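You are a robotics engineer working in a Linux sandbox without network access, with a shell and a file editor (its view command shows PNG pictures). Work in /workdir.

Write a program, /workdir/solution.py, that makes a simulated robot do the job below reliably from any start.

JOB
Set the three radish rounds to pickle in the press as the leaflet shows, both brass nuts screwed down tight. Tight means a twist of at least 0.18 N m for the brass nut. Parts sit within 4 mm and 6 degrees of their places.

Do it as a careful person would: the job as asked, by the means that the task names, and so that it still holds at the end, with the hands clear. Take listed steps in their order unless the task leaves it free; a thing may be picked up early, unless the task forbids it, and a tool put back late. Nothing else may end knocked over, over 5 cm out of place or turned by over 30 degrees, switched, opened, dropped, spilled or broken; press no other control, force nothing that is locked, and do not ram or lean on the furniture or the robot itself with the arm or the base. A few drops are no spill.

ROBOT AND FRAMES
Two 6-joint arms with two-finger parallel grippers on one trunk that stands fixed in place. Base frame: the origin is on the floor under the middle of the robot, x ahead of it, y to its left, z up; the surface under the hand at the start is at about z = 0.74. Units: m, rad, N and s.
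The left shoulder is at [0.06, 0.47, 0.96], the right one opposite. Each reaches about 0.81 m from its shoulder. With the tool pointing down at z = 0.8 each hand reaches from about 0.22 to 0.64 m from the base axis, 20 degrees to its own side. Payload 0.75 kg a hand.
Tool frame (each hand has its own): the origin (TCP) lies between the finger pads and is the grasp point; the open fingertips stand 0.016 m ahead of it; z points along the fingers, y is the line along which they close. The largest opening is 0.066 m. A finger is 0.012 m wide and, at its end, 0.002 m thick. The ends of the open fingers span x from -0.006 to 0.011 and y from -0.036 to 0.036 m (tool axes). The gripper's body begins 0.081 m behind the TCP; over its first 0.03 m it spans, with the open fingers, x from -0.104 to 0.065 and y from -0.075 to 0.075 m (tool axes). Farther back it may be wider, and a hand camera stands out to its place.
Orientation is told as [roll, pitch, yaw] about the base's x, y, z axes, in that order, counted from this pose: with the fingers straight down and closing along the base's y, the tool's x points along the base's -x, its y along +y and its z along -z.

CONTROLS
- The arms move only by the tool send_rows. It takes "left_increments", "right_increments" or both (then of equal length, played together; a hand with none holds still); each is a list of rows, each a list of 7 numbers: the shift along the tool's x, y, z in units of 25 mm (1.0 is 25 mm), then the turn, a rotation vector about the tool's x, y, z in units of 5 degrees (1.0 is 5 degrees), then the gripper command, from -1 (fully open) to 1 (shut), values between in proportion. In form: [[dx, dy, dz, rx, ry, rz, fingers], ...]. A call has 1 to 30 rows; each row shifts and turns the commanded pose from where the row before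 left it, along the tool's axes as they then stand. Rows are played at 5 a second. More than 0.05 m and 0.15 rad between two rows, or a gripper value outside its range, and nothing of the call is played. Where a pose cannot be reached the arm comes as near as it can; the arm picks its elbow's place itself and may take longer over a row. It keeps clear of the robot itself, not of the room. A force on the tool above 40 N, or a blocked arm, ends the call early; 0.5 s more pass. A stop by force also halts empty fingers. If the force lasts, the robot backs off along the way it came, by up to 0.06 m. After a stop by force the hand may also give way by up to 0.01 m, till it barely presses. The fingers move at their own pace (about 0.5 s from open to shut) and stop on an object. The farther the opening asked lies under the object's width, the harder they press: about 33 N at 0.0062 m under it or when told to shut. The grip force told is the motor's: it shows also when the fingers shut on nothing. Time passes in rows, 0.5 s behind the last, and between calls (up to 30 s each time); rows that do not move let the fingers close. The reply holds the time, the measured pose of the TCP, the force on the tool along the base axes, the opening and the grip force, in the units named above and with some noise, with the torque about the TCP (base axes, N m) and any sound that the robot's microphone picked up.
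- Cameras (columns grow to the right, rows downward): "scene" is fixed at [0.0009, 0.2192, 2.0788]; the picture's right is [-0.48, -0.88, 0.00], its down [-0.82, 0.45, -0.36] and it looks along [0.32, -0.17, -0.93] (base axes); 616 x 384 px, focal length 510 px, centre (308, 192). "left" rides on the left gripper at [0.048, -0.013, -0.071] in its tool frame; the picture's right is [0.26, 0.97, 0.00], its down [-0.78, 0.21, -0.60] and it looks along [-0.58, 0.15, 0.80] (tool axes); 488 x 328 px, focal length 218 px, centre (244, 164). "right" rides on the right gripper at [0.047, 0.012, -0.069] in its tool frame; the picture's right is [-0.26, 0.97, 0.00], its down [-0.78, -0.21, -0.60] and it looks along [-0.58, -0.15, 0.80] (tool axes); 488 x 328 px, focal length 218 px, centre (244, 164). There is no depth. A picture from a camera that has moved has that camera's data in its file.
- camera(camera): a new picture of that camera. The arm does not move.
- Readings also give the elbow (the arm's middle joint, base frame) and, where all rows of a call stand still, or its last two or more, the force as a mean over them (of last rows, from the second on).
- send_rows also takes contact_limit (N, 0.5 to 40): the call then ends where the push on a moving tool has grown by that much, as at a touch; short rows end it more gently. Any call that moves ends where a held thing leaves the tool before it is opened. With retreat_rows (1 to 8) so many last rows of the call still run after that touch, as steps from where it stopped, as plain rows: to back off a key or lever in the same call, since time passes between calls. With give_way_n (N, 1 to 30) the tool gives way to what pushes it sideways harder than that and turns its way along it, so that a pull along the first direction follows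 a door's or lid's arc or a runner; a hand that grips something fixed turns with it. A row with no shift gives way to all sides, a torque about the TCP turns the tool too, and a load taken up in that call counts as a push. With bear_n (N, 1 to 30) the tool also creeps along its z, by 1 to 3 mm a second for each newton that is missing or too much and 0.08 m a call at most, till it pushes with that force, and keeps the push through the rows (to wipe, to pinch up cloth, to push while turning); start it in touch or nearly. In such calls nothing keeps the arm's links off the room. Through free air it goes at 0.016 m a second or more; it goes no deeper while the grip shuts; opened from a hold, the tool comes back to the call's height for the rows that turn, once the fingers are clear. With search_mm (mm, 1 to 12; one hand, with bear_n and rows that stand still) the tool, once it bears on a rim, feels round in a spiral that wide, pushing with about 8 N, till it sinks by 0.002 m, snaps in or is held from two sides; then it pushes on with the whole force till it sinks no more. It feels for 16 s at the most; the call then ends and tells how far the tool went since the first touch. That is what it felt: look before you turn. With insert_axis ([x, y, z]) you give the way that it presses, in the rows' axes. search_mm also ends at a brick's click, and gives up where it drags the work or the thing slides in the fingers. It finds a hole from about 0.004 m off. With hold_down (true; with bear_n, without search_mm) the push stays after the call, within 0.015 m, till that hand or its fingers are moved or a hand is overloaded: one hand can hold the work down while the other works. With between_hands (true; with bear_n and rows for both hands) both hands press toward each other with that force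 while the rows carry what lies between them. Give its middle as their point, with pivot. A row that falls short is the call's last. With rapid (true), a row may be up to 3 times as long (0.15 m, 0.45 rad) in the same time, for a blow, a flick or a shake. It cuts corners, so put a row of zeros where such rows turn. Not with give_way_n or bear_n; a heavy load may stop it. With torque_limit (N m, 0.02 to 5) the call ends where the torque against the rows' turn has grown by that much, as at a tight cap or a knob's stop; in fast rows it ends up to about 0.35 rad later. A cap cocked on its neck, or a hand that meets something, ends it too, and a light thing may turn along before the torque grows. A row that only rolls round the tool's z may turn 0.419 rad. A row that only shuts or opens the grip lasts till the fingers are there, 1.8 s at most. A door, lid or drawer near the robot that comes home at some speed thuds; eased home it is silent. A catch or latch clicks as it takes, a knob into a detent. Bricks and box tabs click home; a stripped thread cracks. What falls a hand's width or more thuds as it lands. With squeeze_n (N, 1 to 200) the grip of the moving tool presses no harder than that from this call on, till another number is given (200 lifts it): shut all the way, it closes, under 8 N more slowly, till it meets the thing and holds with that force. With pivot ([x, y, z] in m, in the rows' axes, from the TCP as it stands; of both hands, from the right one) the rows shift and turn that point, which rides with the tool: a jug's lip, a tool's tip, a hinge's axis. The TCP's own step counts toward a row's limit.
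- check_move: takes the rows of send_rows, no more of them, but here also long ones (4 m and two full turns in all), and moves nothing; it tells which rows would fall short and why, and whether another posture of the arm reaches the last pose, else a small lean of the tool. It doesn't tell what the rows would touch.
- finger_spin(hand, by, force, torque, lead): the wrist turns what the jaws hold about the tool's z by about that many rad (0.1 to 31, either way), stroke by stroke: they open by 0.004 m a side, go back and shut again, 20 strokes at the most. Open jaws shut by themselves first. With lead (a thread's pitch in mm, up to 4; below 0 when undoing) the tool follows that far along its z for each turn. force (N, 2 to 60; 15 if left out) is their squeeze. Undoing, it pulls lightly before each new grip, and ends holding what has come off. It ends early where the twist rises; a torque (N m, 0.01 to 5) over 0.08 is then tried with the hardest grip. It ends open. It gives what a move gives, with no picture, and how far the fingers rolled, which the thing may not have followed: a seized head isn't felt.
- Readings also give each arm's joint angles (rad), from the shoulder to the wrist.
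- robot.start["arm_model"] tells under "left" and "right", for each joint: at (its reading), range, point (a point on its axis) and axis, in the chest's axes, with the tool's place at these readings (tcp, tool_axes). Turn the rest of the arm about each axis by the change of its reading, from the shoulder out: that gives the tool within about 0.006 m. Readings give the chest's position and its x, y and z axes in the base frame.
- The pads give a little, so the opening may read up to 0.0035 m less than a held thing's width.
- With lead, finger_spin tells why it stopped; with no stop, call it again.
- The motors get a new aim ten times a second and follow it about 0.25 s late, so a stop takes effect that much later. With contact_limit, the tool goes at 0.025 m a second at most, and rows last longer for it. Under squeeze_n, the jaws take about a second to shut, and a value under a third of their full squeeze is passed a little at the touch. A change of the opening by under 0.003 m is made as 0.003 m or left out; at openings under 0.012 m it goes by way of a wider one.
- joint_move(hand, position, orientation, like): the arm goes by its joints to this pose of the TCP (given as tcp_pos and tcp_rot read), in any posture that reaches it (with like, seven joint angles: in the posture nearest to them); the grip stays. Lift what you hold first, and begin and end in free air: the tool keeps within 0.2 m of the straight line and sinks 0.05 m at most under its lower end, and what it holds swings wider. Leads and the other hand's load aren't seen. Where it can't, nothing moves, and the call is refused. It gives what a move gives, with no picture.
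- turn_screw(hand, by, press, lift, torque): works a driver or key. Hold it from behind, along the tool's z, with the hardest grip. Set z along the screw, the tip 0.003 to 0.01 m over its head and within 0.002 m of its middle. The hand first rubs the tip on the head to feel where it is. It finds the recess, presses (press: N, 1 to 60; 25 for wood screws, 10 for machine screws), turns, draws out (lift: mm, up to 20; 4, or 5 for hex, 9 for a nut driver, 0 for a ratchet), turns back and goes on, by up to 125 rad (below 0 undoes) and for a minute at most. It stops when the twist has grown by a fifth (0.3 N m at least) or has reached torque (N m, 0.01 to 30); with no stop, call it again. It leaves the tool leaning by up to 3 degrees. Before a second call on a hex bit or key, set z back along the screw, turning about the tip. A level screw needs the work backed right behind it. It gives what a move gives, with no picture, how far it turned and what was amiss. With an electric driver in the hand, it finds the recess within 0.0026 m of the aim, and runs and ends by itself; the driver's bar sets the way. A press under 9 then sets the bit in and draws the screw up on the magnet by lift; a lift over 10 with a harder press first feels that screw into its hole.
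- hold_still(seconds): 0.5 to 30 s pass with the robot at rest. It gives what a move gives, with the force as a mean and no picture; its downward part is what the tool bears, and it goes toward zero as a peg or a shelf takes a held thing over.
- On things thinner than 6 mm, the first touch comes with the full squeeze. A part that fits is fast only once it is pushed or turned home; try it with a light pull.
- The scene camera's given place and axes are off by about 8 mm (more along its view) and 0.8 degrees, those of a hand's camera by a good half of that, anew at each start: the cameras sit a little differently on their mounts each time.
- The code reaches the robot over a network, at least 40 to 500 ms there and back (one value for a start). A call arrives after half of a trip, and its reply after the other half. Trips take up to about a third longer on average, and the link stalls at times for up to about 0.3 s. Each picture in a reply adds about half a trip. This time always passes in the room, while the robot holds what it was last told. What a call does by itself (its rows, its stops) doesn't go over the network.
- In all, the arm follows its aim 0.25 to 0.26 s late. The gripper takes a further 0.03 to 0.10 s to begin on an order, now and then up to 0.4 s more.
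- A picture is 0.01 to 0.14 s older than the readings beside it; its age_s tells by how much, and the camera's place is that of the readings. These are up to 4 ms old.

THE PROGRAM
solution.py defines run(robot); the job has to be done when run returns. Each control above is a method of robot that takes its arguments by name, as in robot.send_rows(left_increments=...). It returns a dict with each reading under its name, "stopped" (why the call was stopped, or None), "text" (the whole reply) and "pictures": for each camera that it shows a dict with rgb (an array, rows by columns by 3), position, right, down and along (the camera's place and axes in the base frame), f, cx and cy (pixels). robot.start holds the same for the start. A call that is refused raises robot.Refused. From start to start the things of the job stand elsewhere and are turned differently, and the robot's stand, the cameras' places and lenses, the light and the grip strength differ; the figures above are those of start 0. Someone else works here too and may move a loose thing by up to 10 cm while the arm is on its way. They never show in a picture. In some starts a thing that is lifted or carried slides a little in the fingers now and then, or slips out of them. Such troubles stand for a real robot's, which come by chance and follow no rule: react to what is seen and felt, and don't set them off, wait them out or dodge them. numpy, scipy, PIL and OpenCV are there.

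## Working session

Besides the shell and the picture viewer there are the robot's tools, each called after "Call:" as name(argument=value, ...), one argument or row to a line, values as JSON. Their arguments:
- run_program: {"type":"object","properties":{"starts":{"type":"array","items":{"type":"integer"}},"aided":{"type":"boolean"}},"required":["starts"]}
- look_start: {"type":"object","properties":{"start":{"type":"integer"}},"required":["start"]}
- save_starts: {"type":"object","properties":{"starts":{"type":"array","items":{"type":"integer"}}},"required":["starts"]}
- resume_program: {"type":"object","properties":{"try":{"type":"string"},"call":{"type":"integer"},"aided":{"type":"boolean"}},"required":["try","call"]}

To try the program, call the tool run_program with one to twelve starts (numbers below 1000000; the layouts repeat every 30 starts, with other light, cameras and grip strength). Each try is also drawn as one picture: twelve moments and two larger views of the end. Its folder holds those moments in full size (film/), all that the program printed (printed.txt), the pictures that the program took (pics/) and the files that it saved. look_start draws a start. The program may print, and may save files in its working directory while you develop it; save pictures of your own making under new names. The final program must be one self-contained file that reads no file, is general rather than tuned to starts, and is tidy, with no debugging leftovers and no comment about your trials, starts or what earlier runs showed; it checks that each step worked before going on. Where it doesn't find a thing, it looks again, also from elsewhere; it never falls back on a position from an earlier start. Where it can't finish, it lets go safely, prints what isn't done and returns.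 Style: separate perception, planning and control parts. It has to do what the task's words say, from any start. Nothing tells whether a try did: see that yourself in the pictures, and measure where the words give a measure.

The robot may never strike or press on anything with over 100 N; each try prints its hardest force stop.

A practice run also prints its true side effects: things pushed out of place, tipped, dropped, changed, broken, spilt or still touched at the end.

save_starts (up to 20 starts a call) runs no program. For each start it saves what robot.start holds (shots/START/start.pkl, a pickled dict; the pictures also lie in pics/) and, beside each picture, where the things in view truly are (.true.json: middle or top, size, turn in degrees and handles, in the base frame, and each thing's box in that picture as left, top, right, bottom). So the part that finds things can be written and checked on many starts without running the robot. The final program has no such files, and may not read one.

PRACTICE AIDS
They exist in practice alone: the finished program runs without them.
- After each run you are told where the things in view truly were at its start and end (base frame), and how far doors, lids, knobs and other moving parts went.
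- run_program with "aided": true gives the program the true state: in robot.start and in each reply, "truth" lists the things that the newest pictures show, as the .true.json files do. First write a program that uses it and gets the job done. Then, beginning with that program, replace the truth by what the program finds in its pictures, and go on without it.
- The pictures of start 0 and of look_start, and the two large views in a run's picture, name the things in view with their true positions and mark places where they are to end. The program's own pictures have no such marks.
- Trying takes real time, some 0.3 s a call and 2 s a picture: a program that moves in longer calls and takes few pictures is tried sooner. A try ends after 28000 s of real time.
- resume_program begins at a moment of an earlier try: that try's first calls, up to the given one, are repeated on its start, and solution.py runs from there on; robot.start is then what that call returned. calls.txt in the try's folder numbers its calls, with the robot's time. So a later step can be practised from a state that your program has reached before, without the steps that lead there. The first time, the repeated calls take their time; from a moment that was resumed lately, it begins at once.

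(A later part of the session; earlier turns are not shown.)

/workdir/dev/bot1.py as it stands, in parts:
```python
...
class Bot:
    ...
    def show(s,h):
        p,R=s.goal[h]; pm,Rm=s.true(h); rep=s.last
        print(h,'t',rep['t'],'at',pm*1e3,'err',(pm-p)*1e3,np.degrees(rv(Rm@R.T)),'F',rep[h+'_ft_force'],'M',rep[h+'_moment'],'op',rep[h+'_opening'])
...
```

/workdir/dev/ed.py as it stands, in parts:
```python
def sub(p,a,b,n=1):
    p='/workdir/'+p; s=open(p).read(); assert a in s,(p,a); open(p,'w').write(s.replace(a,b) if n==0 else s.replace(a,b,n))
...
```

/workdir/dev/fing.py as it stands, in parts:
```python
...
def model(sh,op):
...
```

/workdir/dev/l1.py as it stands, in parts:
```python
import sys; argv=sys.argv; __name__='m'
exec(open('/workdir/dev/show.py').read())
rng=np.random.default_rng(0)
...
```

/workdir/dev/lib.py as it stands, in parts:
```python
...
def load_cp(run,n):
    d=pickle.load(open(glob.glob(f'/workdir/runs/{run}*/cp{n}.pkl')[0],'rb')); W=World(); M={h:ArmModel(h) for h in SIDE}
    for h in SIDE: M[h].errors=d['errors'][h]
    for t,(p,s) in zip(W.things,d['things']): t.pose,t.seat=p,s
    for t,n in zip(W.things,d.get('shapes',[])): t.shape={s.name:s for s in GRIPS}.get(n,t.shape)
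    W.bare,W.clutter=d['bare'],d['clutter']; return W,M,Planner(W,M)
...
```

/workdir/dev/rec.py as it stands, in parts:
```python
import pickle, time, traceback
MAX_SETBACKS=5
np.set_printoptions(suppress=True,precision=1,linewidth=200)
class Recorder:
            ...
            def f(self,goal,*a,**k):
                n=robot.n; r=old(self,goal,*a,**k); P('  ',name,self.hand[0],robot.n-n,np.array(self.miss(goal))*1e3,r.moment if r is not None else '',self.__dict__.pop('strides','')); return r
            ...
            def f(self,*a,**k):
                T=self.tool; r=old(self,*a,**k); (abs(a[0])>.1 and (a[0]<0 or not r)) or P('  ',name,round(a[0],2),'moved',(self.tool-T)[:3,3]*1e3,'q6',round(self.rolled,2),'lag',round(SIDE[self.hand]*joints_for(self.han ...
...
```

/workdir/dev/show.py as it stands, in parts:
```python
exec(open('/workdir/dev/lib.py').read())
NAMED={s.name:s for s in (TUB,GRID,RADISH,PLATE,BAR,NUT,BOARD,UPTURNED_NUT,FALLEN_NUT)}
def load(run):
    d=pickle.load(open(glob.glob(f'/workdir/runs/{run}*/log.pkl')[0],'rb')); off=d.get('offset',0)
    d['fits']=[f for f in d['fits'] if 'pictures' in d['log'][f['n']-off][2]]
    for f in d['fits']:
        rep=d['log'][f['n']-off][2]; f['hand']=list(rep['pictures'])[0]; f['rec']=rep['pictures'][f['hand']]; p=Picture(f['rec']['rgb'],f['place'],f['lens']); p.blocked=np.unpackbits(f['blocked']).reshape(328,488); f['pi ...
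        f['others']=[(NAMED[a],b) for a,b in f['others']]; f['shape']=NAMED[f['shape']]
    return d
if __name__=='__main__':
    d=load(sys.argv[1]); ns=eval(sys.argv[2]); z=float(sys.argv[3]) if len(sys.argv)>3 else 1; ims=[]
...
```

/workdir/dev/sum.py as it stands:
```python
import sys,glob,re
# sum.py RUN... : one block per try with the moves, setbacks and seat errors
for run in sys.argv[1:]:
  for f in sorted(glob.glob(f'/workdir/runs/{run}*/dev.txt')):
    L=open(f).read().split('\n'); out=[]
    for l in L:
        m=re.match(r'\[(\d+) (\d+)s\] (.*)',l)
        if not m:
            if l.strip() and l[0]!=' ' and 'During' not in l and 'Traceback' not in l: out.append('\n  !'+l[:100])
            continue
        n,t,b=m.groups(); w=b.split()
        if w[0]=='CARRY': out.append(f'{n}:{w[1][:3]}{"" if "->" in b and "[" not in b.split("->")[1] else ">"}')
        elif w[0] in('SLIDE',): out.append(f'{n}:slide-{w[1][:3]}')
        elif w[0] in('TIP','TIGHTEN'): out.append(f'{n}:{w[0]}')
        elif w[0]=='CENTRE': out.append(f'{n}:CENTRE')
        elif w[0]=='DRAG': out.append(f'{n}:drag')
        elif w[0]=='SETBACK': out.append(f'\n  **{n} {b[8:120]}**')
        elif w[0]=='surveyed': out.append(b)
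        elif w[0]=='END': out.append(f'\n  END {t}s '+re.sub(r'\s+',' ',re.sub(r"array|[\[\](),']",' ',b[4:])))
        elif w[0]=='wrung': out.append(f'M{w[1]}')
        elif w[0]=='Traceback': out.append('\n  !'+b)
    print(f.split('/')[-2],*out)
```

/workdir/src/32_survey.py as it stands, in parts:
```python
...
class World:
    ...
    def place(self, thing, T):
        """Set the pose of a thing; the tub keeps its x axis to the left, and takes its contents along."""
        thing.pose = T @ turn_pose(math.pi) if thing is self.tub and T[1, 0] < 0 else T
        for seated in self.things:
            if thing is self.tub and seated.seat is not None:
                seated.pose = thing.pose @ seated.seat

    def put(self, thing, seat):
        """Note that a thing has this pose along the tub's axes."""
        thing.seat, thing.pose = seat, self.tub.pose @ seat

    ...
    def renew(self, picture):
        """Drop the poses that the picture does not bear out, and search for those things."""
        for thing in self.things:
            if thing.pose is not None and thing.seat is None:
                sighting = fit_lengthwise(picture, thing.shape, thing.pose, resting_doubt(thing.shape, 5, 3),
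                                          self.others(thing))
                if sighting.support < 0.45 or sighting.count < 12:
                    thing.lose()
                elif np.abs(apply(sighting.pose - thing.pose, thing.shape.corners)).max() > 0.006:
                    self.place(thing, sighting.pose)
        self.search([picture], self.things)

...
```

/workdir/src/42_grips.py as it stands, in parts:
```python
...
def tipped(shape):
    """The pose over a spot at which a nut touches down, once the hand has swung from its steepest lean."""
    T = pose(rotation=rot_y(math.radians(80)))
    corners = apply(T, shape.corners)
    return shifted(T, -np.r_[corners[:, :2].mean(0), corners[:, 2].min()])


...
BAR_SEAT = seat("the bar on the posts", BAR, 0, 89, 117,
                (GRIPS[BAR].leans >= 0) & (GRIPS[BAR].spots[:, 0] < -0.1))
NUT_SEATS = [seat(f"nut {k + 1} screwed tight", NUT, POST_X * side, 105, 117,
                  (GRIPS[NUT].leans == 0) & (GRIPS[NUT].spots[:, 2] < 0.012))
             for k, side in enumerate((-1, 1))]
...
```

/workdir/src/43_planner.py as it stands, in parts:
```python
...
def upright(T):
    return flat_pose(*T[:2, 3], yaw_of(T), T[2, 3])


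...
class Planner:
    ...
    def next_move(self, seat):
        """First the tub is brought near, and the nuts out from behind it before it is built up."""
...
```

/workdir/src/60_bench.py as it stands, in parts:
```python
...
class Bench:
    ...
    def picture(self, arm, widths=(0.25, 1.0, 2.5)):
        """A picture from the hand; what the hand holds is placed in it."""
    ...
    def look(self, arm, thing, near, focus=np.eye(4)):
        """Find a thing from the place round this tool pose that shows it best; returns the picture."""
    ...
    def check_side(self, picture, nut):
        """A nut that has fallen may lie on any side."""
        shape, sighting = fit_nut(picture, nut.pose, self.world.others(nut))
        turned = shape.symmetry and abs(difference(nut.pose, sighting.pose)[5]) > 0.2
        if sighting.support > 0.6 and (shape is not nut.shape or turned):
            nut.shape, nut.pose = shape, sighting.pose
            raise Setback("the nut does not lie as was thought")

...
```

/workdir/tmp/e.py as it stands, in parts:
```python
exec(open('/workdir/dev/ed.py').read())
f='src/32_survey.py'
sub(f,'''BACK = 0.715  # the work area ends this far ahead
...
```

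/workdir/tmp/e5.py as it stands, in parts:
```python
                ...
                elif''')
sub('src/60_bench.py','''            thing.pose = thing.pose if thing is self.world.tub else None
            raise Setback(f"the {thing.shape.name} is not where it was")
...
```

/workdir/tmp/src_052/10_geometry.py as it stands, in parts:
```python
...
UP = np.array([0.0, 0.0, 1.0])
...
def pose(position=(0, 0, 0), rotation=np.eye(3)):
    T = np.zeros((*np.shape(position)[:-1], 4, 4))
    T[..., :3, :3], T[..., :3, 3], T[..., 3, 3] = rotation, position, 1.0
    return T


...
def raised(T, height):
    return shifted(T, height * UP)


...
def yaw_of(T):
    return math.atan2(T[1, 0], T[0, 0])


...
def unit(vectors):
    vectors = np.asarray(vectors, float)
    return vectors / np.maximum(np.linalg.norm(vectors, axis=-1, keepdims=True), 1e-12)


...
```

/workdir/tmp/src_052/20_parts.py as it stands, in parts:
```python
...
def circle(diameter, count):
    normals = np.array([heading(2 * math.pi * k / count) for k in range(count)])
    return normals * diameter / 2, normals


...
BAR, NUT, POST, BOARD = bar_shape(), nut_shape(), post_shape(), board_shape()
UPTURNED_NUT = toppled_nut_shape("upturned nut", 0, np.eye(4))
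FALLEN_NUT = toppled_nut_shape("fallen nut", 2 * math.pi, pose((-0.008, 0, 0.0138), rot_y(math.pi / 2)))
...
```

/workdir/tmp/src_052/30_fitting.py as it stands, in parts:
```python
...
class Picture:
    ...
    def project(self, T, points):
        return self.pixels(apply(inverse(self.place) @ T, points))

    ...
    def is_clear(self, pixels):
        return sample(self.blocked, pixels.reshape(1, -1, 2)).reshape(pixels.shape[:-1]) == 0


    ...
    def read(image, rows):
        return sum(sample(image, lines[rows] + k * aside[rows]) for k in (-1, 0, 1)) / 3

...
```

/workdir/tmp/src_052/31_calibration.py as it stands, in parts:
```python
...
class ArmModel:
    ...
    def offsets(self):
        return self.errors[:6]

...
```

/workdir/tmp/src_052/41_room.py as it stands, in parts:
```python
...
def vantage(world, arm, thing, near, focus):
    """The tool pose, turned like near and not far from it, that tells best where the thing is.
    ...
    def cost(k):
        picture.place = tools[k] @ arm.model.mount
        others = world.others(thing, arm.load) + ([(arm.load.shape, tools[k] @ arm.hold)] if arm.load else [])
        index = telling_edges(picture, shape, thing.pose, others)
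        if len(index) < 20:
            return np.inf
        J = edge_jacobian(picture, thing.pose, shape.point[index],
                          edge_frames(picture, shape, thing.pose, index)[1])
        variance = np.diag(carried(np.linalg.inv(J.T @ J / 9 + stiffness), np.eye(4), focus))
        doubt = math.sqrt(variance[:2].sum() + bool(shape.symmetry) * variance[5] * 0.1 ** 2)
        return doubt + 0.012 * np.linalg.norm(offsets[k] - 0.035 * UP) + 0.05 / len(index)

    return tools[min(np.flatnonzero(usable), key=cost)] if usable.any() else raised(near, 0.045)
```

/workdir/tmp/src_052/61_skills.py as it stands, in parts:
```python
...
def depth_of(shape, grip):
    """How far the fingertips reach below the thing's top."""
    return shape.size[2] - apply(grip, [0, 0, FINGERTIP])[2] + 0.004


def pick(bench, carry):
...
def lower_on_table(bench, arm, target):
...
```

```bash
cd /workdir; cat src/61_skills.py
```

```text
# ======================================================================================
# Control: carrying, sliding and drawing things
# ======================================================================================

def approach(bench, arm, thing, local, clearance):
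    """Bring the open hand over its pose along the thing's axes, by sight; returns that pose."""
    arm.set_fingers(FULL_OPENING)
    bench.look(arm, thing, raised(upright(thing.pose) @ local, clearance))
    hover = within_reach(arm.model, raised(upright(thing.pose) @ local, clearance))
    bench.travel(arm, hover)
    arm.settle(hover, 0.003, 0.005, 0.03)
    bench.look_again(arm, thing)
    return upright(thing.pose) @ local


def grasp(arm, goal, grips, opening):
    """Go down round the thing and close on it."""
    arm.set_fingers(opening)
    arm.settle(raised(goal, arm.miss(goal)[1]), 0.002, 0.005)
    arm.descend(goal, stride=0.012)
    if arm.miss(goal)[1] > 0.008:
        raise Setback("the fingers came down on something")
    arm.set_fingers(0.0, squeeze_n=grips.squeeze)
    if abs(arm.opening - grips.width) > 0.005:
        raise Setback("the fingers did not close on the part")


def rise(arm, height):
    """Straight up, as far as the reach allows; a push that the arm has built up is let go first."""
    arm.relax()
    arm.move(within_reach(arm.model, raised(arm.tool, height)), 0.01)


def back_off(bench, arm):
    """Up into free air; a load that has slipped out or is caught is left behind."""
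    if arm.load:
        with contextlib.suppress(Setback):
            rise(arm, 0.06)
            if arm.opening > 0.4 * GRIPS[arm.load.shape].width:
                return
        lost, arm.load = arm.load, None
        lost.pose = arm.tool @ arm.hold
        bench.world.lay_flat(lost)
    arm.set_fingers(arm.opening + 0.006)
    rise(arm, 0.06)
    arm.set_fingers(FULL_OPENING)


def depth_of(shape, grip):
    """How far the fingertips reach below the thing's top."""
    return shape.size[2] - apply(grip, [0, 0, FINGERTIP])[2] + 0.004


def pick(bench, carry):
    thing, arm = carry.thing, bench.use(carry.hand)
    thing.pose = thing.pose @ carry.turn
    goal = approach(bench, arm, thing, carry.grip, depth_of(thing.shape, carry.grip) + 0.012)
    grasp(arm, goal, GRIPS[thing.shape], carry.opening)
    arm.load, arm.hold, thing.seat = thing, inverse(arm.tool) @ thing.pose, None
    arm.hold[1, 3] = inverse(carry.grip)[1, 3]
    rise(arm, 0.025)
    bench.picture(arm, widths=(1.0, 2.5))
    return arm


def release(arm, gap):
    """Open a little; tells how far the fingers have to rise to be clear of the thing."""
    thing, depth = arm.load, depth_of(arm.load.shape, inverse(arm.hold))
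    thing.pose, arm.load = arm.tool @ arm.hold, None
    arm.set_fingers(GRIPS[thing.shape].width + gap)
    return depth


def lower_on_table(bench, arm, target):
    thing = arm.load
    bench.travel(arm, raised(target @ inverse(arm.hold), 0.03))
    with contextlib.suppress(Setback):  # a load that is not made out has to be put down all the same
        bench.picture(arm)
    goal = target @ inverse(arm.hold)
    arm.move(raised(goal, 0.012))
    if arm.land(goal, 0.006, beyond=0.016) > 0.011:
        raise Setback(f"something lies where the {thing.shape.name} is to be put down")
    rise(arm, release(arm, 0.014) + 0.03)
    arm.set_fingers(FULL_OPENING)


def put_down(bench, arm, target):
    thing = arm.load
    lower_on_table(bench, arm, target)
    thing.stopovers += 1
    bench.world.lay_flat(thing)
    bench.locate(bench.picture(arm), thing, resting_doubt(thing.shape, 4, 3))


def tip_over(bench, plan):
    """Put a toppled nut down so steeply that it falls on its next side; the next look checks that."""
    nut = plan.thing
    lower_on_table(bench, pick(bench, plan), plan.target @ tipped(nut.shape))
    nut.shape, nut.pose = FALLEN_NUT if nut.shape is UPTURNED_NUT else NUT, plan.target


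def haul(arm, start, shift):
    """Draw something along; the aim leads by as much as friction needs."""
    goal, aim = shifted(start, shift), start
    near = min(0.003, 0.2 * np.linalg.norm(shift))
    for _ in range(6):
        rest = (goal - arm.tool)[:3, 3] * [1, 1, 0]
        if rest @ unit(shift) < near or np.linalg.norm((aim - arm.tool)[:2, 3]) > 0.06:
            break
        arm.push(shifted(aim, rest), 0.008, aim)
        aim = shifted(aim, rest)
    arm.relax()


def rub(arm, thing, press, shift):
    """Press shut fingertips on the thing and take it along."""
    arm.set_fingers(0.0, squeeze_n=200)
    press = raised(press, arm.land(press, 0.008, beyond=0.016))
    arm.push(raised(press, -0.011))
    haul(arm, raised(press, -0.011), shift)
    thing.pose = shifted(thing.pose, (arm.tool - press)[:3, 3] * [1, 1, 0])
    rise(arm, 0.05)


def slide(bench, plan):
    thing, arm = plan.thing, bench.use(plan.hand)
    rub(arm, thing, approach(bench, arm, thing, inverse(upright(thing.pose)) @ plan.press, 0.02), plan.shift)
    bench.survey()


def drag(bench, plan):
    """Take the tub by a post and draw it along."""
    tub, arm = bench.world.tub, bench.use(plan.hand)
    local = plan.post @ plan.grip
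    goal = approach(bench, arm, tub, local, depth_of(TUB, local) + 0.012)
    grasp(arm, goal, GRIPS[POST], GRIPS[POST].width + 0.016)
    start = arm.tool
    haul(arm, start, plan.shift)
    post = (tub.pose @ plan.post + arm.tool - start)[:2, 3]
    along = unit(post - (tub.pose @ inverse(plan.post))[:2, 3]) * np.sign(plan.post[0, 3])
    bench.world.place(tub, flat_pose(*(post - along * plan.post[0, 3]), math.atan2(*along[::-1])))
    arm.set_fingers(GRIPS[POST].width + 0.016)
    rise(arm, depth_of(TUB, local) + 0.03)
    arm.set_fingers(FULL_OPENING)
    bench.locate(bench.picture(arm), tub, resting_doubt(TUB, 8, 5))
```

```bash
cd /workdir; python dev/show.py 056_start32 "[439,459,470,475,477,444]" 1.3
```

```text
(no output)
```

View /workdir/tmp/a.png

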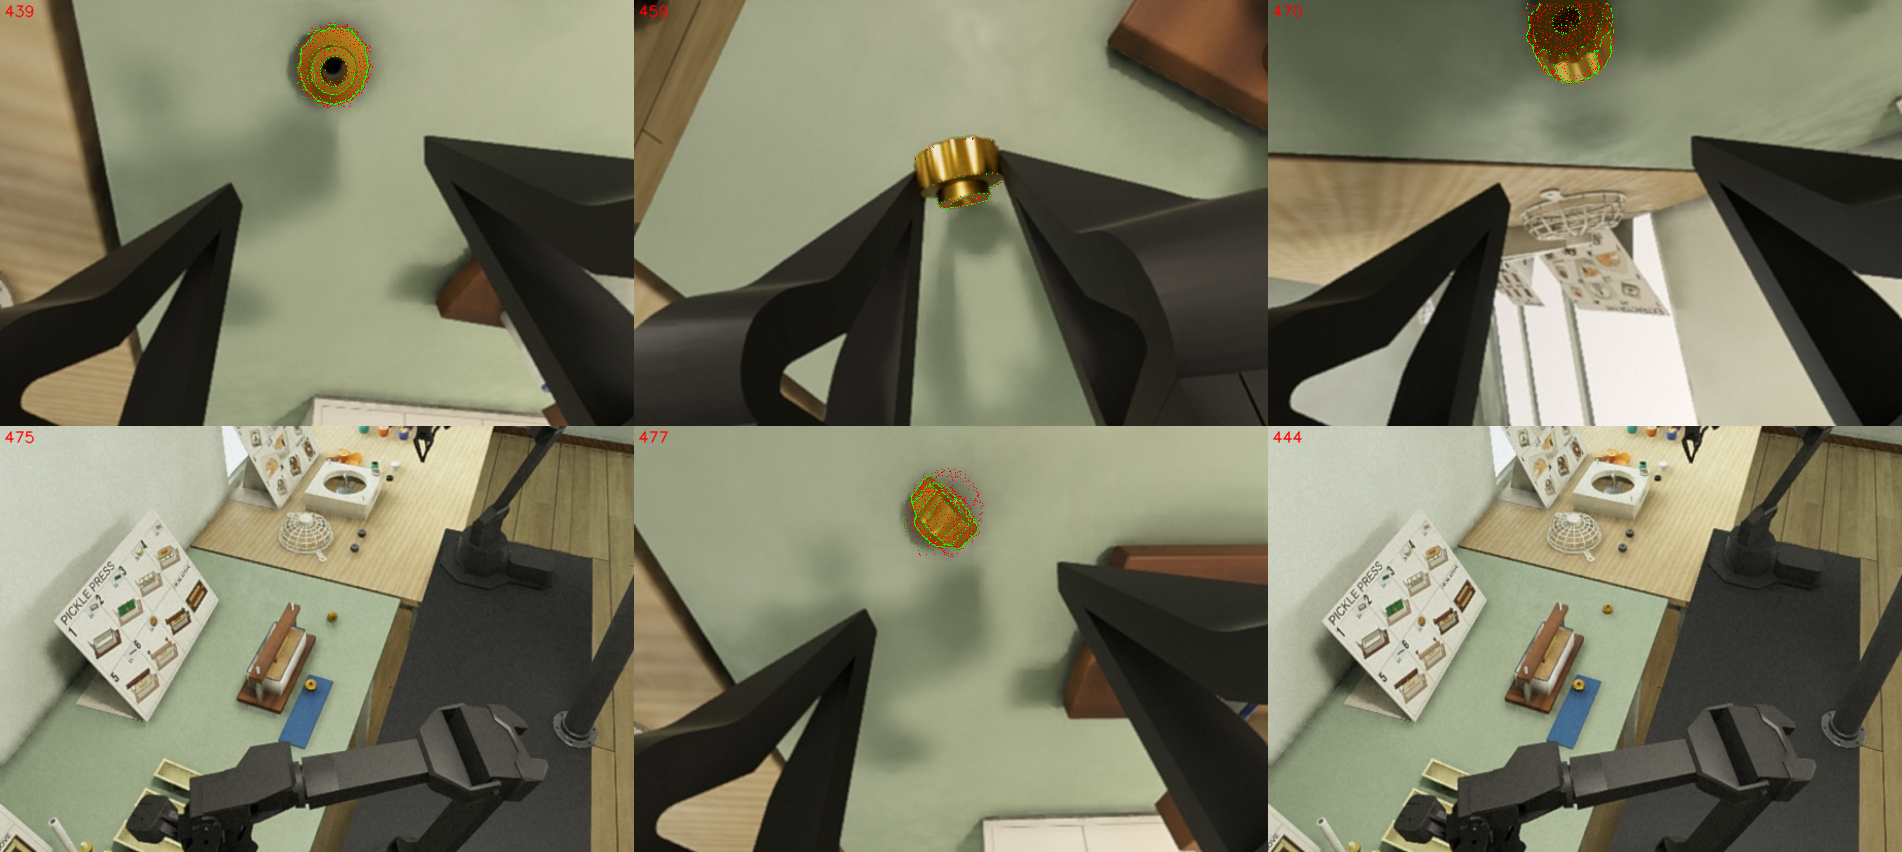

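```bash
cd /workdir; grep -n "def telling_edges" -A22 src/30_fitting.py; grep -n "def fit(" -A45 src/30_fitting.py; cat dev/lib.py | tail -30; ls runs/056_start32/; grep -n "def tipp" -A28 src/43_planner.py src/42_grips.py
```

```text
87:def telling_edges(picture, shape, T, others):
88-    index, creases = visible_edges(picture, shape, T, others)
89-    return index[~creases]
90-
91-
92-def edge_frames(picture, shape, T, index):
93-    """Pixels of edge points, and the directions in which they lead off the thing."""
94-    points = shape.point[index]
95-    pixels = picture.project(T, points)
96-    along = unit(picture.project(T, points + 1e-4 * shape.tangent[index]) - pixels)
97-    outward = shape.other[index] + shape.face[index] * (shape.kind[index, None] <= OUTLINE)
98-    normals = along[:, ::-1] * [-1, 1]
99-    flip = ((picture.project(T, points + 1e-4 * outward) - pixels) * normals).sum(1) < 0
100-    return pixels, np.where(flip[:, None], -normals, normals)
101-
102-
103-def edge_jacobian(picture, T, points, normals):
104-    """How far edge points move across their edges (pixels) when T is nudged."""
105-    relative = inverse(picture.place) @ T
106-    seen = apply(relative, points)
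107-    depth = np.maximum(seen[:, 2:], 0.002)
108-    pull = np.c_[normals, -(normals * seen[:, :2]).sum(1, keepdims=True) / depth]
109-    pull = pull * picture.lens[0] / depth @ relative[:3, :3]
234:def fit(picture, shape, prior, covariance, others=(), tries=3):
235-    """The pose near the prior that the picture supports best."""
236-    sightings = [refine(picture, shape, prior, prior, covariance, others, covariance)]
237-    for T in likely_poses(picture, shape, prior, covariance, others, tries):
238-        sightings.append(refine(picture, shape, T, prior, covariance, others, covariance / 6))
239-
240-    def merit(sighting):
241-        step = difference(prior, sighting.pose)
242-        return sighting.count * (0.5 + sighting.support) - step @ np.linalg.solve(covariance, step)
243-
244-    best = max(sightings, key=merit)
245-    return best._replace(pose=ranged(picture, shape, best.pose, prior, covariance)) if shape.lobed else best
import os; os.environ.setdefault('OMP_NUM_THREADS','1')
exec(open('/workdir/dev/head.py').read())
for _f in sorted(glob.glob('/workdir/src/*.py')): exec(compile(open(_f).read(),_f,'exec'))
from data import shots
def mkshot(s):
    h=s['cam']; return Shot(h,s['pic']['rgb'],told_lens(s['pic']),joints_for(h,read_pose(s['rep'],h)),s['rep'][h+'_opening'])
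SH={'press tub':TUB,'drain grid':GRID,'radish round':RADISH,'pressing plate':PLATE,'cross bar':BAR,'brass nut':NUT,'small cutting board':BOARD}
def truth(things):
    return [(SH[t['name']],flat_pose(*t['centre'][:2],math.radians(t['yaw']),t['centre'][2]-t['size'][2]/2)) for t in things if t['name'] in SH]
def start_truth(s): return truth(json.load(open(f'/workdir/shots/{s%30}/pics/000_scene.true.json'))['things'])
def overlay(pic,items,z=1,im=None):
    if im is None:
        im=cv2.resize(np.ascontiguousarray(pic.rgb[:,:,::-1]).astype(np.uint8),None,fx=z,fy=z,interpolation=cv2.INTER_CUBIC)
    P=lambda u:tuple(np.round((u+.5)*z-.5).clip(-1e4,1e4).astype(int))
    for shape,T,m in items:
        for u in pic.project(T,shape.point[visible_edges(pic,shape,T,())[0]]): cv2.circle(im,P(u),0 if z<2 else 1,(0,0,255),-1)
        if m is not None:
            for u in m.pixel: cv2.circle(im,P(u),0 if z<2 else 1,(255,0,255) if shape is GRID else (0,255,0),-1)
    return im
def load_cp(run,n):
    d=pickle.load(open(glob.glob(f'/workdir/runs/{run}*/cp{n}.pkl')[0],'rb')); W=World(); M={h:ArmModel(h) for h in SIDE}
    for h in SIDE: M[h].errors=d['errors'][h]
    for t,(p,s) in zip(W.things,d['things']): t.pose,t.seat=p,s
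    for t,n in zip(W.things,d.get('shapes',[])): t.shape={s.name:s for s in GRIPS}.get(n,t.shape)
    W.bare,W.clutter=d['bare'],d['clutter']; return W,M,Planner(W,M)
np.set_printoptions(suppress=True,precision=2,linewidth=200)
calls.txt
cp107.pkl
cp142.pkl
cp166.pkl
cp207.pkl
cp246.pkl
cp293.pkl
cp320.pkl
cp341.pkl
cp377.pkl
cp414.pkl
cp437.pkl
cp444.pkl
cp468.pkl
cp475.pkl
cp51.pkl
cp73.pkl
cp95.pkl
dev.txt
film
film.png
log.pkl
pics
printed.txt
solution.py
src/42_grips.py:44:def tipped(shape):
src/42_grips.py-45-    """The pose over a spot at which a nut touches down, once the hand has swung from its steepest lean."""
src/42_grips.py-46-    T = pose(rotation=rot_y(math.radians(80)))
src/42_grips.py-47-    corners = apply(T, shape.corners)
src/42_grips.py-48-    return shifted(T, -np.r_[corners[:, :2].mean(0), corners[:, 2].min()])
src/42_grips.py-49-
src/42_grips.py-50-
src/42_grips.py-51-# A seat lies along the tub's axes; a part enters it from so high, and styles tells which grips do.
src/42_grips.py-52-Seat = namedtuple("Seat", "name shape pose entry styles")
src/42_grips.py-53-
src/42_grips.py-54-
src/42_grips.py-55-def seat(name, shape, x, z, entry, styles=True):
src/42_grips.py-56-    return Seat(name, shape, pose(np.array([x, 0, z]) * MM), (entry - z) * MM, styles)
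src/42_grips.py-57-
src/42_grips.py-58-
src/42_grips.py-59-GRID_SEAT = seat("the grid in the tub", GRID, 0, 22, 66)
src/42_grips.py-60-RADISH_SEATS = [seat(f"a radish round in bay {k + 2}", RADISH, 56 * k, 27, 66) for k in (0, -1, 1)]
src/42_grips.py-61-PLATE_SEAT = seat("the plate on the rounds", PLATE, 0, 49, 66)
src/42_grips.py-62-BAR_SEAT = seat("the bar on the posts", BAR, 0, 89, 117,
src/42_grips.py-63-                (GRIPS[BAR].leans >= 0) & (GRIPS[BAR].spots[:, 0] < -0.1))
src/42_grips.py-64-NUT_SEATS = [seat(f"nut {k + 1} screwed tight", NUT, POST_X * side, 105, 117,
src/42_grips.py-65-                  (GRIPS[NUT].leans == 0) & (GRIPS[NUT].spots[:, 2] < 0.012))
src/42_grips.py-66-             for k, side in enumerate((-1, 1))]
src/42_grips.py-67-SEATS = [GRID_SEAT, *RADISH_SEATS, PLATE_SEAT, BAR_SEAT, *NUT_SEATS]
src/42_grips.py-68-
src/42_grips.py-69-
src/42_grips.py-70-def fills(thing, seat):
src/42_grips.py-71-    """Whether the thing was seen to sit right; the margin grows toward the 4 mm allowed, try by try."""
src/42_grips.py-72-    if thing.shape is not seat.shape or thing.seat is None:
```

```bash
cd /workdir; sed -n 1,86p src/30_fitting.py; grep -n "Tipping" -B3 -A25 src/43_planner.py | sed -n 1,90p; sed -n 1,43p src/42_grips.py
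```

```text
# ======================================================================================
# Perception: fitting a shape to the edges in a picture
# ======================================================================================

NEAR = 0.2
Matches = namedtuple("Matches", "index pixel normal worth crease tried")
Sighting = namedtuple("Sighting", "pose support count matches")


def sample(image, pixels):
    pixels = pixels.astype(np.float32)
    return cv2.remap(image, pixels[..., 0], pixels[..., 1], cv2.INTER_LINEAR,
                     borderMode=cv2.BORDER_REPLICATE)


class Picture:
    """A picture with the place and lens of its camera."""

    def __init__(self, rgb, place, lens):
        self.rgb = np.asarray(rgb, np.float32)
        self.place, self.lens = place, np.array(lens, float)
        self.blocked = np.zeros(self.rgb.shape[:2], np.uint8)
        self.blocked[:2], self.blocked[-2:], self.blocked[:, :2], self.blocked[:, -2:] = 1, 1, 1, 1
        self._logs, self._cues = cv2.split(np.log(self.rgb + 8)), {}

    def cue(self, name):
        if name not in self._cues:
            self._cues[name] = CUES[name](*self._logs)
        return self._cues[name]

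    def pixels(self, points):
        """Pixels of points that are given along the camera's axes."""
        return points[..., :2] / np.maximum(points[..., 2:], 0.002) * self.lens[0] + self.lens[1:]

    def project(self, T, points):
        return self.pixels(apply(inverse(self.place) @ T, points))

    def block(self, T, hulls, margin):
        """Leave out the part of the picture that these convex hulls cover."""
        for hull in hulls:
            outline = cv2.convexHull(np.clip(self.project(T, hull), -9000, 9000).astype(np.int32))
            cv2.fillConvexPoly(self.blocked, outline, 1)
            cv2.polylines(self.blocked, [outline], True, 1, 2 * margin)

    def is_clear(self, pixels):
        return sample(self.blocked, pixels.reshape(1, -1, 2)).reshape(pixels.shape[:-1]) == 0


def crossings(shape, origin, targets):
    """Where rays from origin (0) through targets (1) enter and leave each solid."""
    start = (origin - shape.centres) @ shape.axes.T
    pace = ((targets - origin) @ shape.axes.T)[:, None] + 1e-12
    first, second = (-shape.slabs - start) / pace, (shape.slabs - start) / pace
    return np.minimum(first, second).max(2), np.maximum(first, second).min(2)


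def visible_edges(picture, shape, T, others):
    """Indices of the edge points that the picture should show, and which of them are creases.

    A crease has the thing itself on both sides.
    """
    view = inverse(T) @ picture.place
    eye = view[:3, 3]
    sight = unit(eye - shape.point)
    facing, other = (shape.face * sight).sum(1), (shape.other * sight).sum(1)
    creases = (shape.kind == CORNER) & (np.minimum(facing, other) > 0.08)
    seen = np.where(shape.kind <= OUTLINE, facing * other < 0, facing > 0.15) | creases
    depth = (shape.point - eye) @ view[:3, 2]
    seen &= (depth > 0.02) & ((depth < NEAR) | (shape.kind != FINE_MARK))
    index = np.flatnonzero(seen & picture.is_clear(picture.project(T, shape.point)))
    if len(shape.centres) and len(index):
        enter, leave = crossings(shape, eye, shape.point[index] + 0.0005 * shape.face[index])
        hits = (enter < leave) & (leave > 0) & (np.arange(len(shape.centres)) != shape.solid[index, None])
        creases[index] |= hits.any(1) & (shape.kind[index] <= OUTLINE)
        index = index[~(hits & (enter < 0.99)).any(1)]
    index = index[~creases[index] | (depth[index] < 2 * NEAR)]
    for other_shape, other_pose in others:
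        relative = inverse(other_pose) @ T
        enter, leave = crossings(other_shape, apply(relative, eye),
                                 apply(relative, shape.point[index]))
        index = index[~((enter < leave) & (leave > 0) & (enter < 0.97)).any(1)]
    return index, creases[index]


6-
7-# The hand takes the thing at thing.pose @ turn @ grip and lets it go at target @ grip.
8-Carry = namedtuple("Carry", "merit thing hand grip turn opening target seat")
9:Tightening, Tipping = namedtuple("Tightening", Carry._fields), namedtuple("Tipping", Carry._fields)
10-Option = namedtuple("Option", "merit turn")
11-Slide = namedtuple("Slide", "thing hand press shift")
12-Centring = namedtuple("Centring", "thing hand press seat")
13-Drag = namedtuple("Drag", "hand post grip shift")
14-
15-TUB_REACH = (0.475, 0.008)  # no farther ahead and aside, each hand gets straight over its post
16-BOARD_LEEWAY = 0.028
17-STRETCHED = 1.205  # the shoulder is lowered no farther
18-
19-
20-def flood(regions, source):
21-    """Steps from the source cell to each cell, where each step keeps within one of the regions."""
22-    steps = np.full(regions[0].shape, np.inf)
23-    steps[source] = 0
24-    for count in range(1, sum(steps.shape)):
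25-        kernel = cv2.getStructuringElement(cv2.MORPH_CROSS if count % 2 else cv2.MORPH_RECT, (3, 3))
26-        for region in regions:
27-            front = cv2.dilate((region & (steps < count)).astype(np.uint8), kernel) > 0
28-            steps[front & region & np.isinf(steps)] = count
29-    return steps
30-
31-
32-def upright(T):
33-    return flat_pose(*T[:2, 3], yaw_of(T), T[2, 3])
34-
--
163-            merits = pick.merit[k] + roomy.max() + self._rate(hand, terrain, spot @ grips.poses, opening)
164-            merits[steepest] += 3
165-            style = merits.argmax()
166:            moves.append((Tipping if style == steepest else Carry)(
167-                merits[style], nut, hand, grips.poses[style], grips.turns[pick.turn[k, style]], opening, spot, None))
168-        return self._best(moves)
169-
170-    def rest_for(self, arm):
171-        """A free spot nearby on which the hand can put down its load, as it now holds it."""
172-        thing, grips = arm.load, GRIPS[arm.load.shape]
173-        terrain = Terrain(self.world, thing)
174-        spots = self._turned_spots(terrain, thing)
175-        tools = spots @ inverse(arm.hold)
176-        slack = np.minimum(reach_slack(arm.model, tools), reach_slack(arm.model, raised(tools, 0.05)))
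177-        room = terrain.room(raised(tools, 0.004), hand_points(arm.hand, grips.width + 0.016))
178-        ways = np.linalg.norm((tools - arm.tool)[:, :3], axis=(1, 2))
179-        merits = np.minimum(slack, 0.08) * 20 + 2 * np.sign(room) + 80 * room.clip(0) - 0.3 * ways
180-        return spots[np.argmax(merits - self._distrust(arm.hand, tools))]
181-
182-    def _presses(self, thing, shifts, passable):
183-        """Ways to put shut fingertips on top of the thing, and at which shifts each is feasible."""
184-        shape, presses, feasible = thing.shape, [], []
185-        around = Terrain(self.world, thing)
186-        itself = Terrain(self.world, *(t for t in self.world.things if t is not thing))
187-        spots = np.array(list(itertools.product((0, -1, 1), (0, -1, 1), (0,))), float)
188-        spots = (spots if shape.symmetry else unit(spots)) * (shape.size / 2 - 0.011)
189-        styles = [style for style in PRESS_STYLES if shape is not RADISH or style[0] <= 40]
190-        for spot, (lean, swing), hand in itertools.product(spots, np.radians(styles), SIDE):
191-            point = apply(thing.pose, spot + shape.top_at(spot) * UP)


# ======================================================================================
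# Planning: how each part can be held, and where it belongs
# ======================================================================================

PINCH = np.array([2.5, 0.0, 8.0]) * MM  # the point of the tool that is put on a grip's spot
# Shut fingers that slide a thing: how far they lean, and how far the hand is swung (degrees).
PRESS_STYLES = [(0, 0), (20, 0), (33, 0), (40, 0), (47, 0),
                *((lean, side * swing) for lean, swing in ((34, 90), (40, 90), (40, 30), (47, 60), (51, 20))
                  for side in (-1, 1))]
LEANS = (-30, -25, -20, -15, -8, 0, 8, 15, 20, 25, 30, 35, 40, 45)


class Grips:
    """Tool poses along a thing's own axes. The fingers always close level."""

    def __init__(self, shape, spots, facings, width, squeeze, leans=LEANS):
        styles = list(itertools.product(spots, np.radians(facings), np.radians(leans)))
        turns = [tool_turn(facing, lean) for _, facing, lean in styles]
        self.poses = np.array([pose(np.array(spot) * MM - R @ PINCH, R)
                               for (spot, _, _), R in zip(styles, turns)])
        self.spots = np.array([spot for spot, _, _ in styles]) * MM
        self.leans = np.array([lean for _, _, lean in styles])
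        off_middle = np.linalg.norm(self.spots[:, :2], axis=1)
        self.costs = 0.6 * self.leans ** 2 + (200 if shape is RADISH else 8) * off_middle
        self.turns = np.array([turn_pose(yaw) for yaw in
                               np.arange(0, 6.28, shape.symmetry or math.pi / 12)])
        self.width, self.squeeze = width * MM, squeeze


GRIPS = {
    GRID: Grips(GRID, [(28, y, 18) for y in (-20, -10, 0, 10, 20)], (-90, 90), 4, 30),
    RADISH: Grips(RADISH, [(0, 0, 20), (-6, 0, 21)], (0,), 46, 12, (*LEANS, 50)),
    PLATE: Grips(PLATE, [(x, 0, 25) for x in (-22, -11, 0, 11, 22)], (0,), 26, 30),
    BAR: Grips(BAR, [(x, 0, 11) for x in (-POST_X, -72, -35, 0, 35, 72)], (0,), 32, 40),
    NUT: Grips(NUT, [(-1.5, 0, 10.5), (0, 0, 14)], (0,), 28, 40),
    UPTURNED_NUT: Grips(UPTURNED_NUT, [(0, 0, 12.5), (0, 0, 10.5)], (0,), 28, 40),
    FALLEN_NUT: Grips(FALLEN_NUT, [(-2, 0, 14)], (0, 180), 28, 40),
    POST: Grips(POST, [(0, 0, 50), (0, 0, 77)], (0,), 18, 40),
}
```

```bash
cd /workdir; python - <<'E'
exec(open('/workdir/dev/ed.py').read())
sub('src/41_room.py','''        return doubt + 0.012 * np.linalg.norm(offsets[k] - 0.035 * UP) + 0.05 / len(index)
''','''        if shape is not thing.kind:  # it may have rolled a little, and has to show whole all the same
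            doubt += 0.01 * np.mean(~picture.is_clear(picture.project(thing.pose, circle(0.06, 12)[0] + 0.014 * UP)))
        return doubt + 0.012 * np.linalg.norm(offsets[k] - 0.035 * UP) + 0.05 / len(index)
''')
sub('src/32_survey.py','''        """Drop the poses that the picture does not bear out, and search for those things."""
        for thing in self.things:
            if thing.pose is not None and thing.seat is None:
''','''        """Drop the poses that the picture does not bear out, and search for those things.

        How a toppled nut lies shows only from near, so that is left as a hand's camera found it.
        """
        for thing in self.things:
            if thing.pose is not None and thing.seat is None and thing.shape is thing.kind:
''')
E
cat > dev/q5.py <<'E'
exec(open('/workdir/dev/lib.py').read())
exec(open('/workdir/dev/show.py').read().split("if __name__")[0].split("\n",1)[1])
W,M,P=load_cp('056_start32',468); W.put(W.bar,BAR_SEAT.pose)
nut=[t for t in W.nuts if t.shape is not NUT][0]; print(nut.shape.name,nut.pose)
m=P.next_move(NUT_SEATS[0]); print(type(m).__name__,m.hand)
d=load('056_start32'); f=[f for f in d['fits'] if f['n']==470][0]
class A: pass
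a=A(); a.load=None; a.hand=m.hand; a.model=M[m.hand]; a.blank_picture=lambda:f['pic']
near=raised(upright(nut.pose@m.turn)@m.grip,depth_of(nut.shape,m.grip)+.012)
true=f['pic'].place.copy()
print('as run',f['pic'].project(nut.pose,np.array([[0,0,.014]])))
for f2 in d['fits']:
    if f2['n'] in(470,477): print(f2['n'],f2['shape'].name,f2['pose'][:3,3]*1e3,np.degrees(yaw_of(f2['pose'])))
T=vantage(W,a,nut,near,np.eye(4)); f['pic'].place=T@a.model.mount
print((T-near)[:3,3],f['pic'].project(nut.pose,np.array([[0,0,.014]])), np.linalg.norm(f['pic'].place[:3,3]-nut.position))
E
python dev/q5.py
```

```text
fallen nut [[ 0.71  0.71  0.    0.41]
 [-0.71  0.71  0.   -0.22]
 [ 0.    0.    1.    0.74]
 [ 0.    0.    0.    1.  ]]
Tipping right
as run [[231.98  39.36]]
470 nut [ 396.75 -208.77  737.88] -44.89972864336341
470 upturned nut [ 407.72 -220.52  741.1 ] -38.75974498772647
470 fallen nut [ 402.02 -214.05  739.5 ] -38.66344238586693
470 fallen nut [ 401.92 -213.62  739.58] -37.843798290096814
470 fallen nut [ 402.27 -213.7   739.45] -13.804349099693649
470 fallen nut [ 400.24 -215.61  739.37] 64.5754553209022
470 fallen nut [ 402.42 -214.9   739.55] 92.03400137123236
470 fallen nut [ 402.26 -214.37  739.56] 134.7739479027287
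470 fallen nut [ 402.15 -214.04  739.6 ] 136.50774151868578
470 fallen nut [ 401.87 -213.64  739.66] 166.83682545577057
470 fallen nut [ 399.78 -213.21  739.53] -176.19803362816032
470 fallen nut [ 400.86 -215.08  739.41] -116.27542580426716
470 fallen nut [ 400.74 -214.96  739.38] -114.36090712100739
470 fallen nut [ 402.22 -213.76  739.45] -52.854099903493676
477 nut [ 402.32 -215.78  740.85] 18.62970768184963
477 upturned nut [ 402.89 -215.89  741.56] 17.014419855342428
477 fallen nut [ 404.03 -215.18  740.11] -4.284656051438762
477 fallen nut [ 402.79 -218.35  740.14] 41.26850657205942
477 fallen nut [ 406.41 -223.1   740.21] 91.68066108132302
477 fallen nut [ 406.71 -217.45  740.14] 126.84209996358996
477 fallen nut [ 406.13 -218.86  740.15] 134.8622909460101
477 fallen nut [ 405.82 -218.73  740.18] 151.565585073463
477 fallen nut [ 406.37 -219.44  740.1 ] 163.2497297768323
477 fallen nut [ 401.54 -216.8   740.17] -136.40044114122952
477 fallen nut [ 402.2  -217.75  740.08] -82.94882086123033
477 fallen nut [ 404.18 -216.82  740.17] -41.692438637634744
477 fallen nut [ 403.76 -216.75  740.16] -42.31506489189442
477 fallen nut [ 404.17 -216.75  740.15] -41.20407541885589
[-0.03  0.    0.02] [[277.05  52.18]] 0.1442584722117485
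```

```bash
cd /workdir; python - <<'E'
exec(open('/workdir/dev/ed.py').read())
sub('src/41_room.py','''        if shape is not thing.kind:  # it may have rolled a little, and has to show whole all the same
            doubt += 0.01 * np.mean(~picture.is_clear(picture.project(thing.pose, circle(0.06, 12)[0] + 0.014 * UP)))
''','''        if shape is not thing.kind:  # it may have rolled a little, and has to show whole all the same
            around = circle(0.06, 12)[0] + 0.014 * UP
            doubt += 0.01 * np.mean(~picture.is_clear(picture.project(thing.pose, around)))
''')
sub('src/60_bench.py','''        """A nut that has fallen may lie on any side."""
''','''        """A nut that has fallen may lie on any side; a slanting view does not tell that it is upright again."""
        if nut.shape is not NUT and unit(picture.place[:3, 3] - nut.position)[2] < 0.8:
            return
''')
sub('src/61_skills.py','''    """Put a toppled nut down so steeply that it falls on its next side; the next look checks that."""
    nut = plan.thing
    lower_on_table(bench, pick(bench, plan), plan.target @ tipped(nut.shape))
    nut.shape, nut.pose = FALLEN_NUT if nut.shape is UPTURNED_NUT else NUT, plan.target
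''','''    """Put a toppled nut down so steeply that it falls on its next side, and see that it has."""
    nut, arm = plan.thing, pick(bench, plan)
    lower_on_table(bench, arm, plan.target @ tipped(nut.shape))
    nut.shape, nut.pose = FALLEN_NUT if nut.shape is UPTURNED_NUT else NUT, plan.target
    bench.look(arm, nut, arm.tool)
''')
E
grep -n "MAX_SETBACKS" dev/*.py | head; sed -i 's/MAX_SETBACKS=5/MAX_SETBACKS=9/' dev/rec.py; cat dev/j1.py; dev/go.sh 9 056_start32 444; sed -n 140,168p src/43_planner.py
```

```text
dev/rec.py:3:MAX_SETBACKS=5
dev/rec.py:58:    def recover(self,why): P('SETBACK',why); robot.setbacks=getattr(robot,'_r') and robot.__dict__.get('setbacks',0)+1; assert robot.setbacks<=MAX_SETBACKS; old_r(self,why)
def run(robot):
    robot=Recorder(robot); instrument(robot); job=Job(robot); P=robot.P; off=0
    try:
        if RESUME: restore(job,robot,RESUME); off=robot.n
        else: job.bench.calibrate(); job.bench.survey(); P('surveyed',[t.shape.name for t in job.world.things if t.pose is None],survey_errors(robot,job.world))
        seats=[GRID_SEAT,*RADISH_SEATS,PLATE_SEAT,BAR_SEAT,*NUT_SEATS]
        for s in seats[:UPTO]: job.fill(s)
        checkpoint(job,robot); job.free_hands(); job.bench.overview(); P('END',[(s.name[:3],true_seats(robot,job.world,s)) for s in (GRID,RADISH,PLATE,BAR,NUT)])
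    except Exception: P(traceback.format_exc()[-900:])
    finally: robot.save(errors={h:m.errors for h,m in job.bench.models.items()},offset=off)
2732 solution.py
    def stopover(self, thing, seat=None, keep_off=None):
        """A carry to a free spot: one from which the seat is reached, or one off the given points."""
        terrain, shape = Terrain(self.world, thing), thing.shape
        if keep_off is not None:
            terrain.reserve(keep_off)
        picks, onward, carries = self._pick_options(terrain, thing), seat and self._seat_options(terrain, seat), []
        for spot in itertools.islice(self._spots_in_reach(terrain, thing, picks), 200):
            place = self._options(terrain, shape, spot, picks[0][1])
            carry = self._carry(thing, picks, place, spot)
            if carry:
                legs = sorted((carry.merit, self._pairing(place, onward if seat else place).max()))
                way = np.linalg.norm(spot[:3, 3] - thing.position)
                carries.append(carry._replace(merit=0.8 * legs[0] + 0.2 * legs[1] - way - 0.8))
        return self._best(carries)

    def righting(self, nut):
        """Tip a toppled nut toward its foot; where the hand cannot lean so far, carry it into the open."""
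        terrain, grips, steepest = Terrain(self.world, nut), GRIPS[nut.shape], len(LEANS) - 1
        spots, moves = self.random.permutation(self._turned_spots(terrain, nut))[:900], []
        for (pick, opening), (k, hand) in itertools.product(self._pick_options(terrain, nut), enumerate(SIDE)):
            roomy = np.min([self._rate(hand, terrain, spots @ T @ grips.poses[steepest], grips.width + 0.016)
                            for T in (np.eye(4), tipped(nut.shape))], axis=0)
            spot = spots[roomy.argmax()]
            merits = pick.merit[k] + roomy.max() + self._rate(hand, terrain, spot @ grips.poses, opening)
            merits[steepest] += 3
            style = merits.argmax()
            moves.append((Tipping if style == steepest else Carry)(
                merits[style], nut, hand, grips.poses[style], grips.turns[pick.turn[k, style]], opening, spot, None))
        return self._best(moves)
```

Call:
resume_program(
  try="056_start32",
  call=444,
  aided=true,
)

```text
start 32: the program ran to its end; ended at 1329 s after 311 calls; force stops 0; side effects: none; picture: runs/057_start32/film.png
truly, at the start (base frame, m): radish round middle [0.312, -0.287, 0.751], turned -30.0 degrees; radish round middle [0.438, -0.32, 0.751], turned -4.0 degrees; radish round middle [0.366, 0.003, 0.757], turned -90.0 degrees; press tub middle [0.506, -0.014, 0.799], turned -93.0 degrees; drain grid middle [0.478, 0.27, 0.751], turned 2.0 degrees; pressing plate middle [0.634, -0.001, 0.76], turned -87.0 degrees; cross bar middle [0.561, -0.236, 0.748], turned 13.0 degrees; brass nut middle [0.398, -0.2, 0.749], turned 0.0 degrees; brass nut middle [0.667, -0.135, 0.749], turned 118.0 degrees; small cutting board middle [0.367, 0.077, 0.743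], turned -90.0 degrees; noodle chute middle [0.497, 0.348, 0.764], turned -180.0 degrees; thumb nut middle [0.437, -0.53, 0.75], turned -90.0 degrees
truly, at the end (base frame, m): radish round middle [0.478, 0.044, 0.778], turned -91.0 degrees; press tub middle [0.479, -0.011, 0.799], turned -90.0 degrees; drain grid middle [0.481, -0.013, 0.774], turned -90.0 degrees; pressing plate middle [0.479, -0.014, 0.809], turned -90.0 degrees; cross bar middle [0.479, -0.011, 0.838], turned 91.0 degrees; brass nut middle [0.479, -0.119, 0.855], turned -122.0 degrees; brass nut middle [0.478, 0.097, 0.855], turned 88.0 degrees; thumb nut middle [0.437, -0.61, 0.75], turned -90.0 degrees; thumb nut middle [0.437, -0.53, 0.75], turned -90.0 degrees; noodle chute middle [0.497, 0.488, 0.764], turned -180.0 degrees; tall post middle [0.592, 0.562, 0.811], turned -90.0 degrees; noodle chute middle [0.497, 0.418, 0.764], turned -180.0 degrees; riser pipe middle [0.637, 0.562, 0.833], turned -90.0 degrees; fan guard middle [0.607, -0.545, 0.774], turned -90.0 degrees; noodle chute middle [0.497, 0.348, 0.764], turned -180.0 degrees
```

```bash
cd /workdir; python dev/sum.py 057; dev/build.sh; awk 'length>120' solution.py | wc -l; awk 'length>115' solution.py | wc -l;  awk 'length>110' solution.py | wc -l; cat src/00_head.py; tail -5 solution.py
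```

```text
057_start32 444:TIP 469:TIP 495:nut M0.09 M0.34 617:nut M0.1 M0.34 
  END 1328s  gri -2. -2. 22.5 0 rad 55. 1. 27.5 0 pla -3. 0. 49. 0 bar 0. 0. 90. 0 nut -108. 0. 107.2 0 108. 1. 107.2 0 
2619 solution.py
0
5
19
"""Assemble the pickle press: grid, three radish rounds, plate, cross bar and two nuts.

The file has five parts: geometry, models, perception, planning and control, and the job,
which strings them together in the order of the leaflet.
"""
import contextlib
import functools
import itertools
import math
from collections import namedtuple

import cv2
import numpy as np
from scipy.spatial.transform import Rotation


class Setback(Exception):
    """A step did not go as planned; it can be tried afresh."""


            self.free_hands()


def run(robot):
    Job(robot).do()
```

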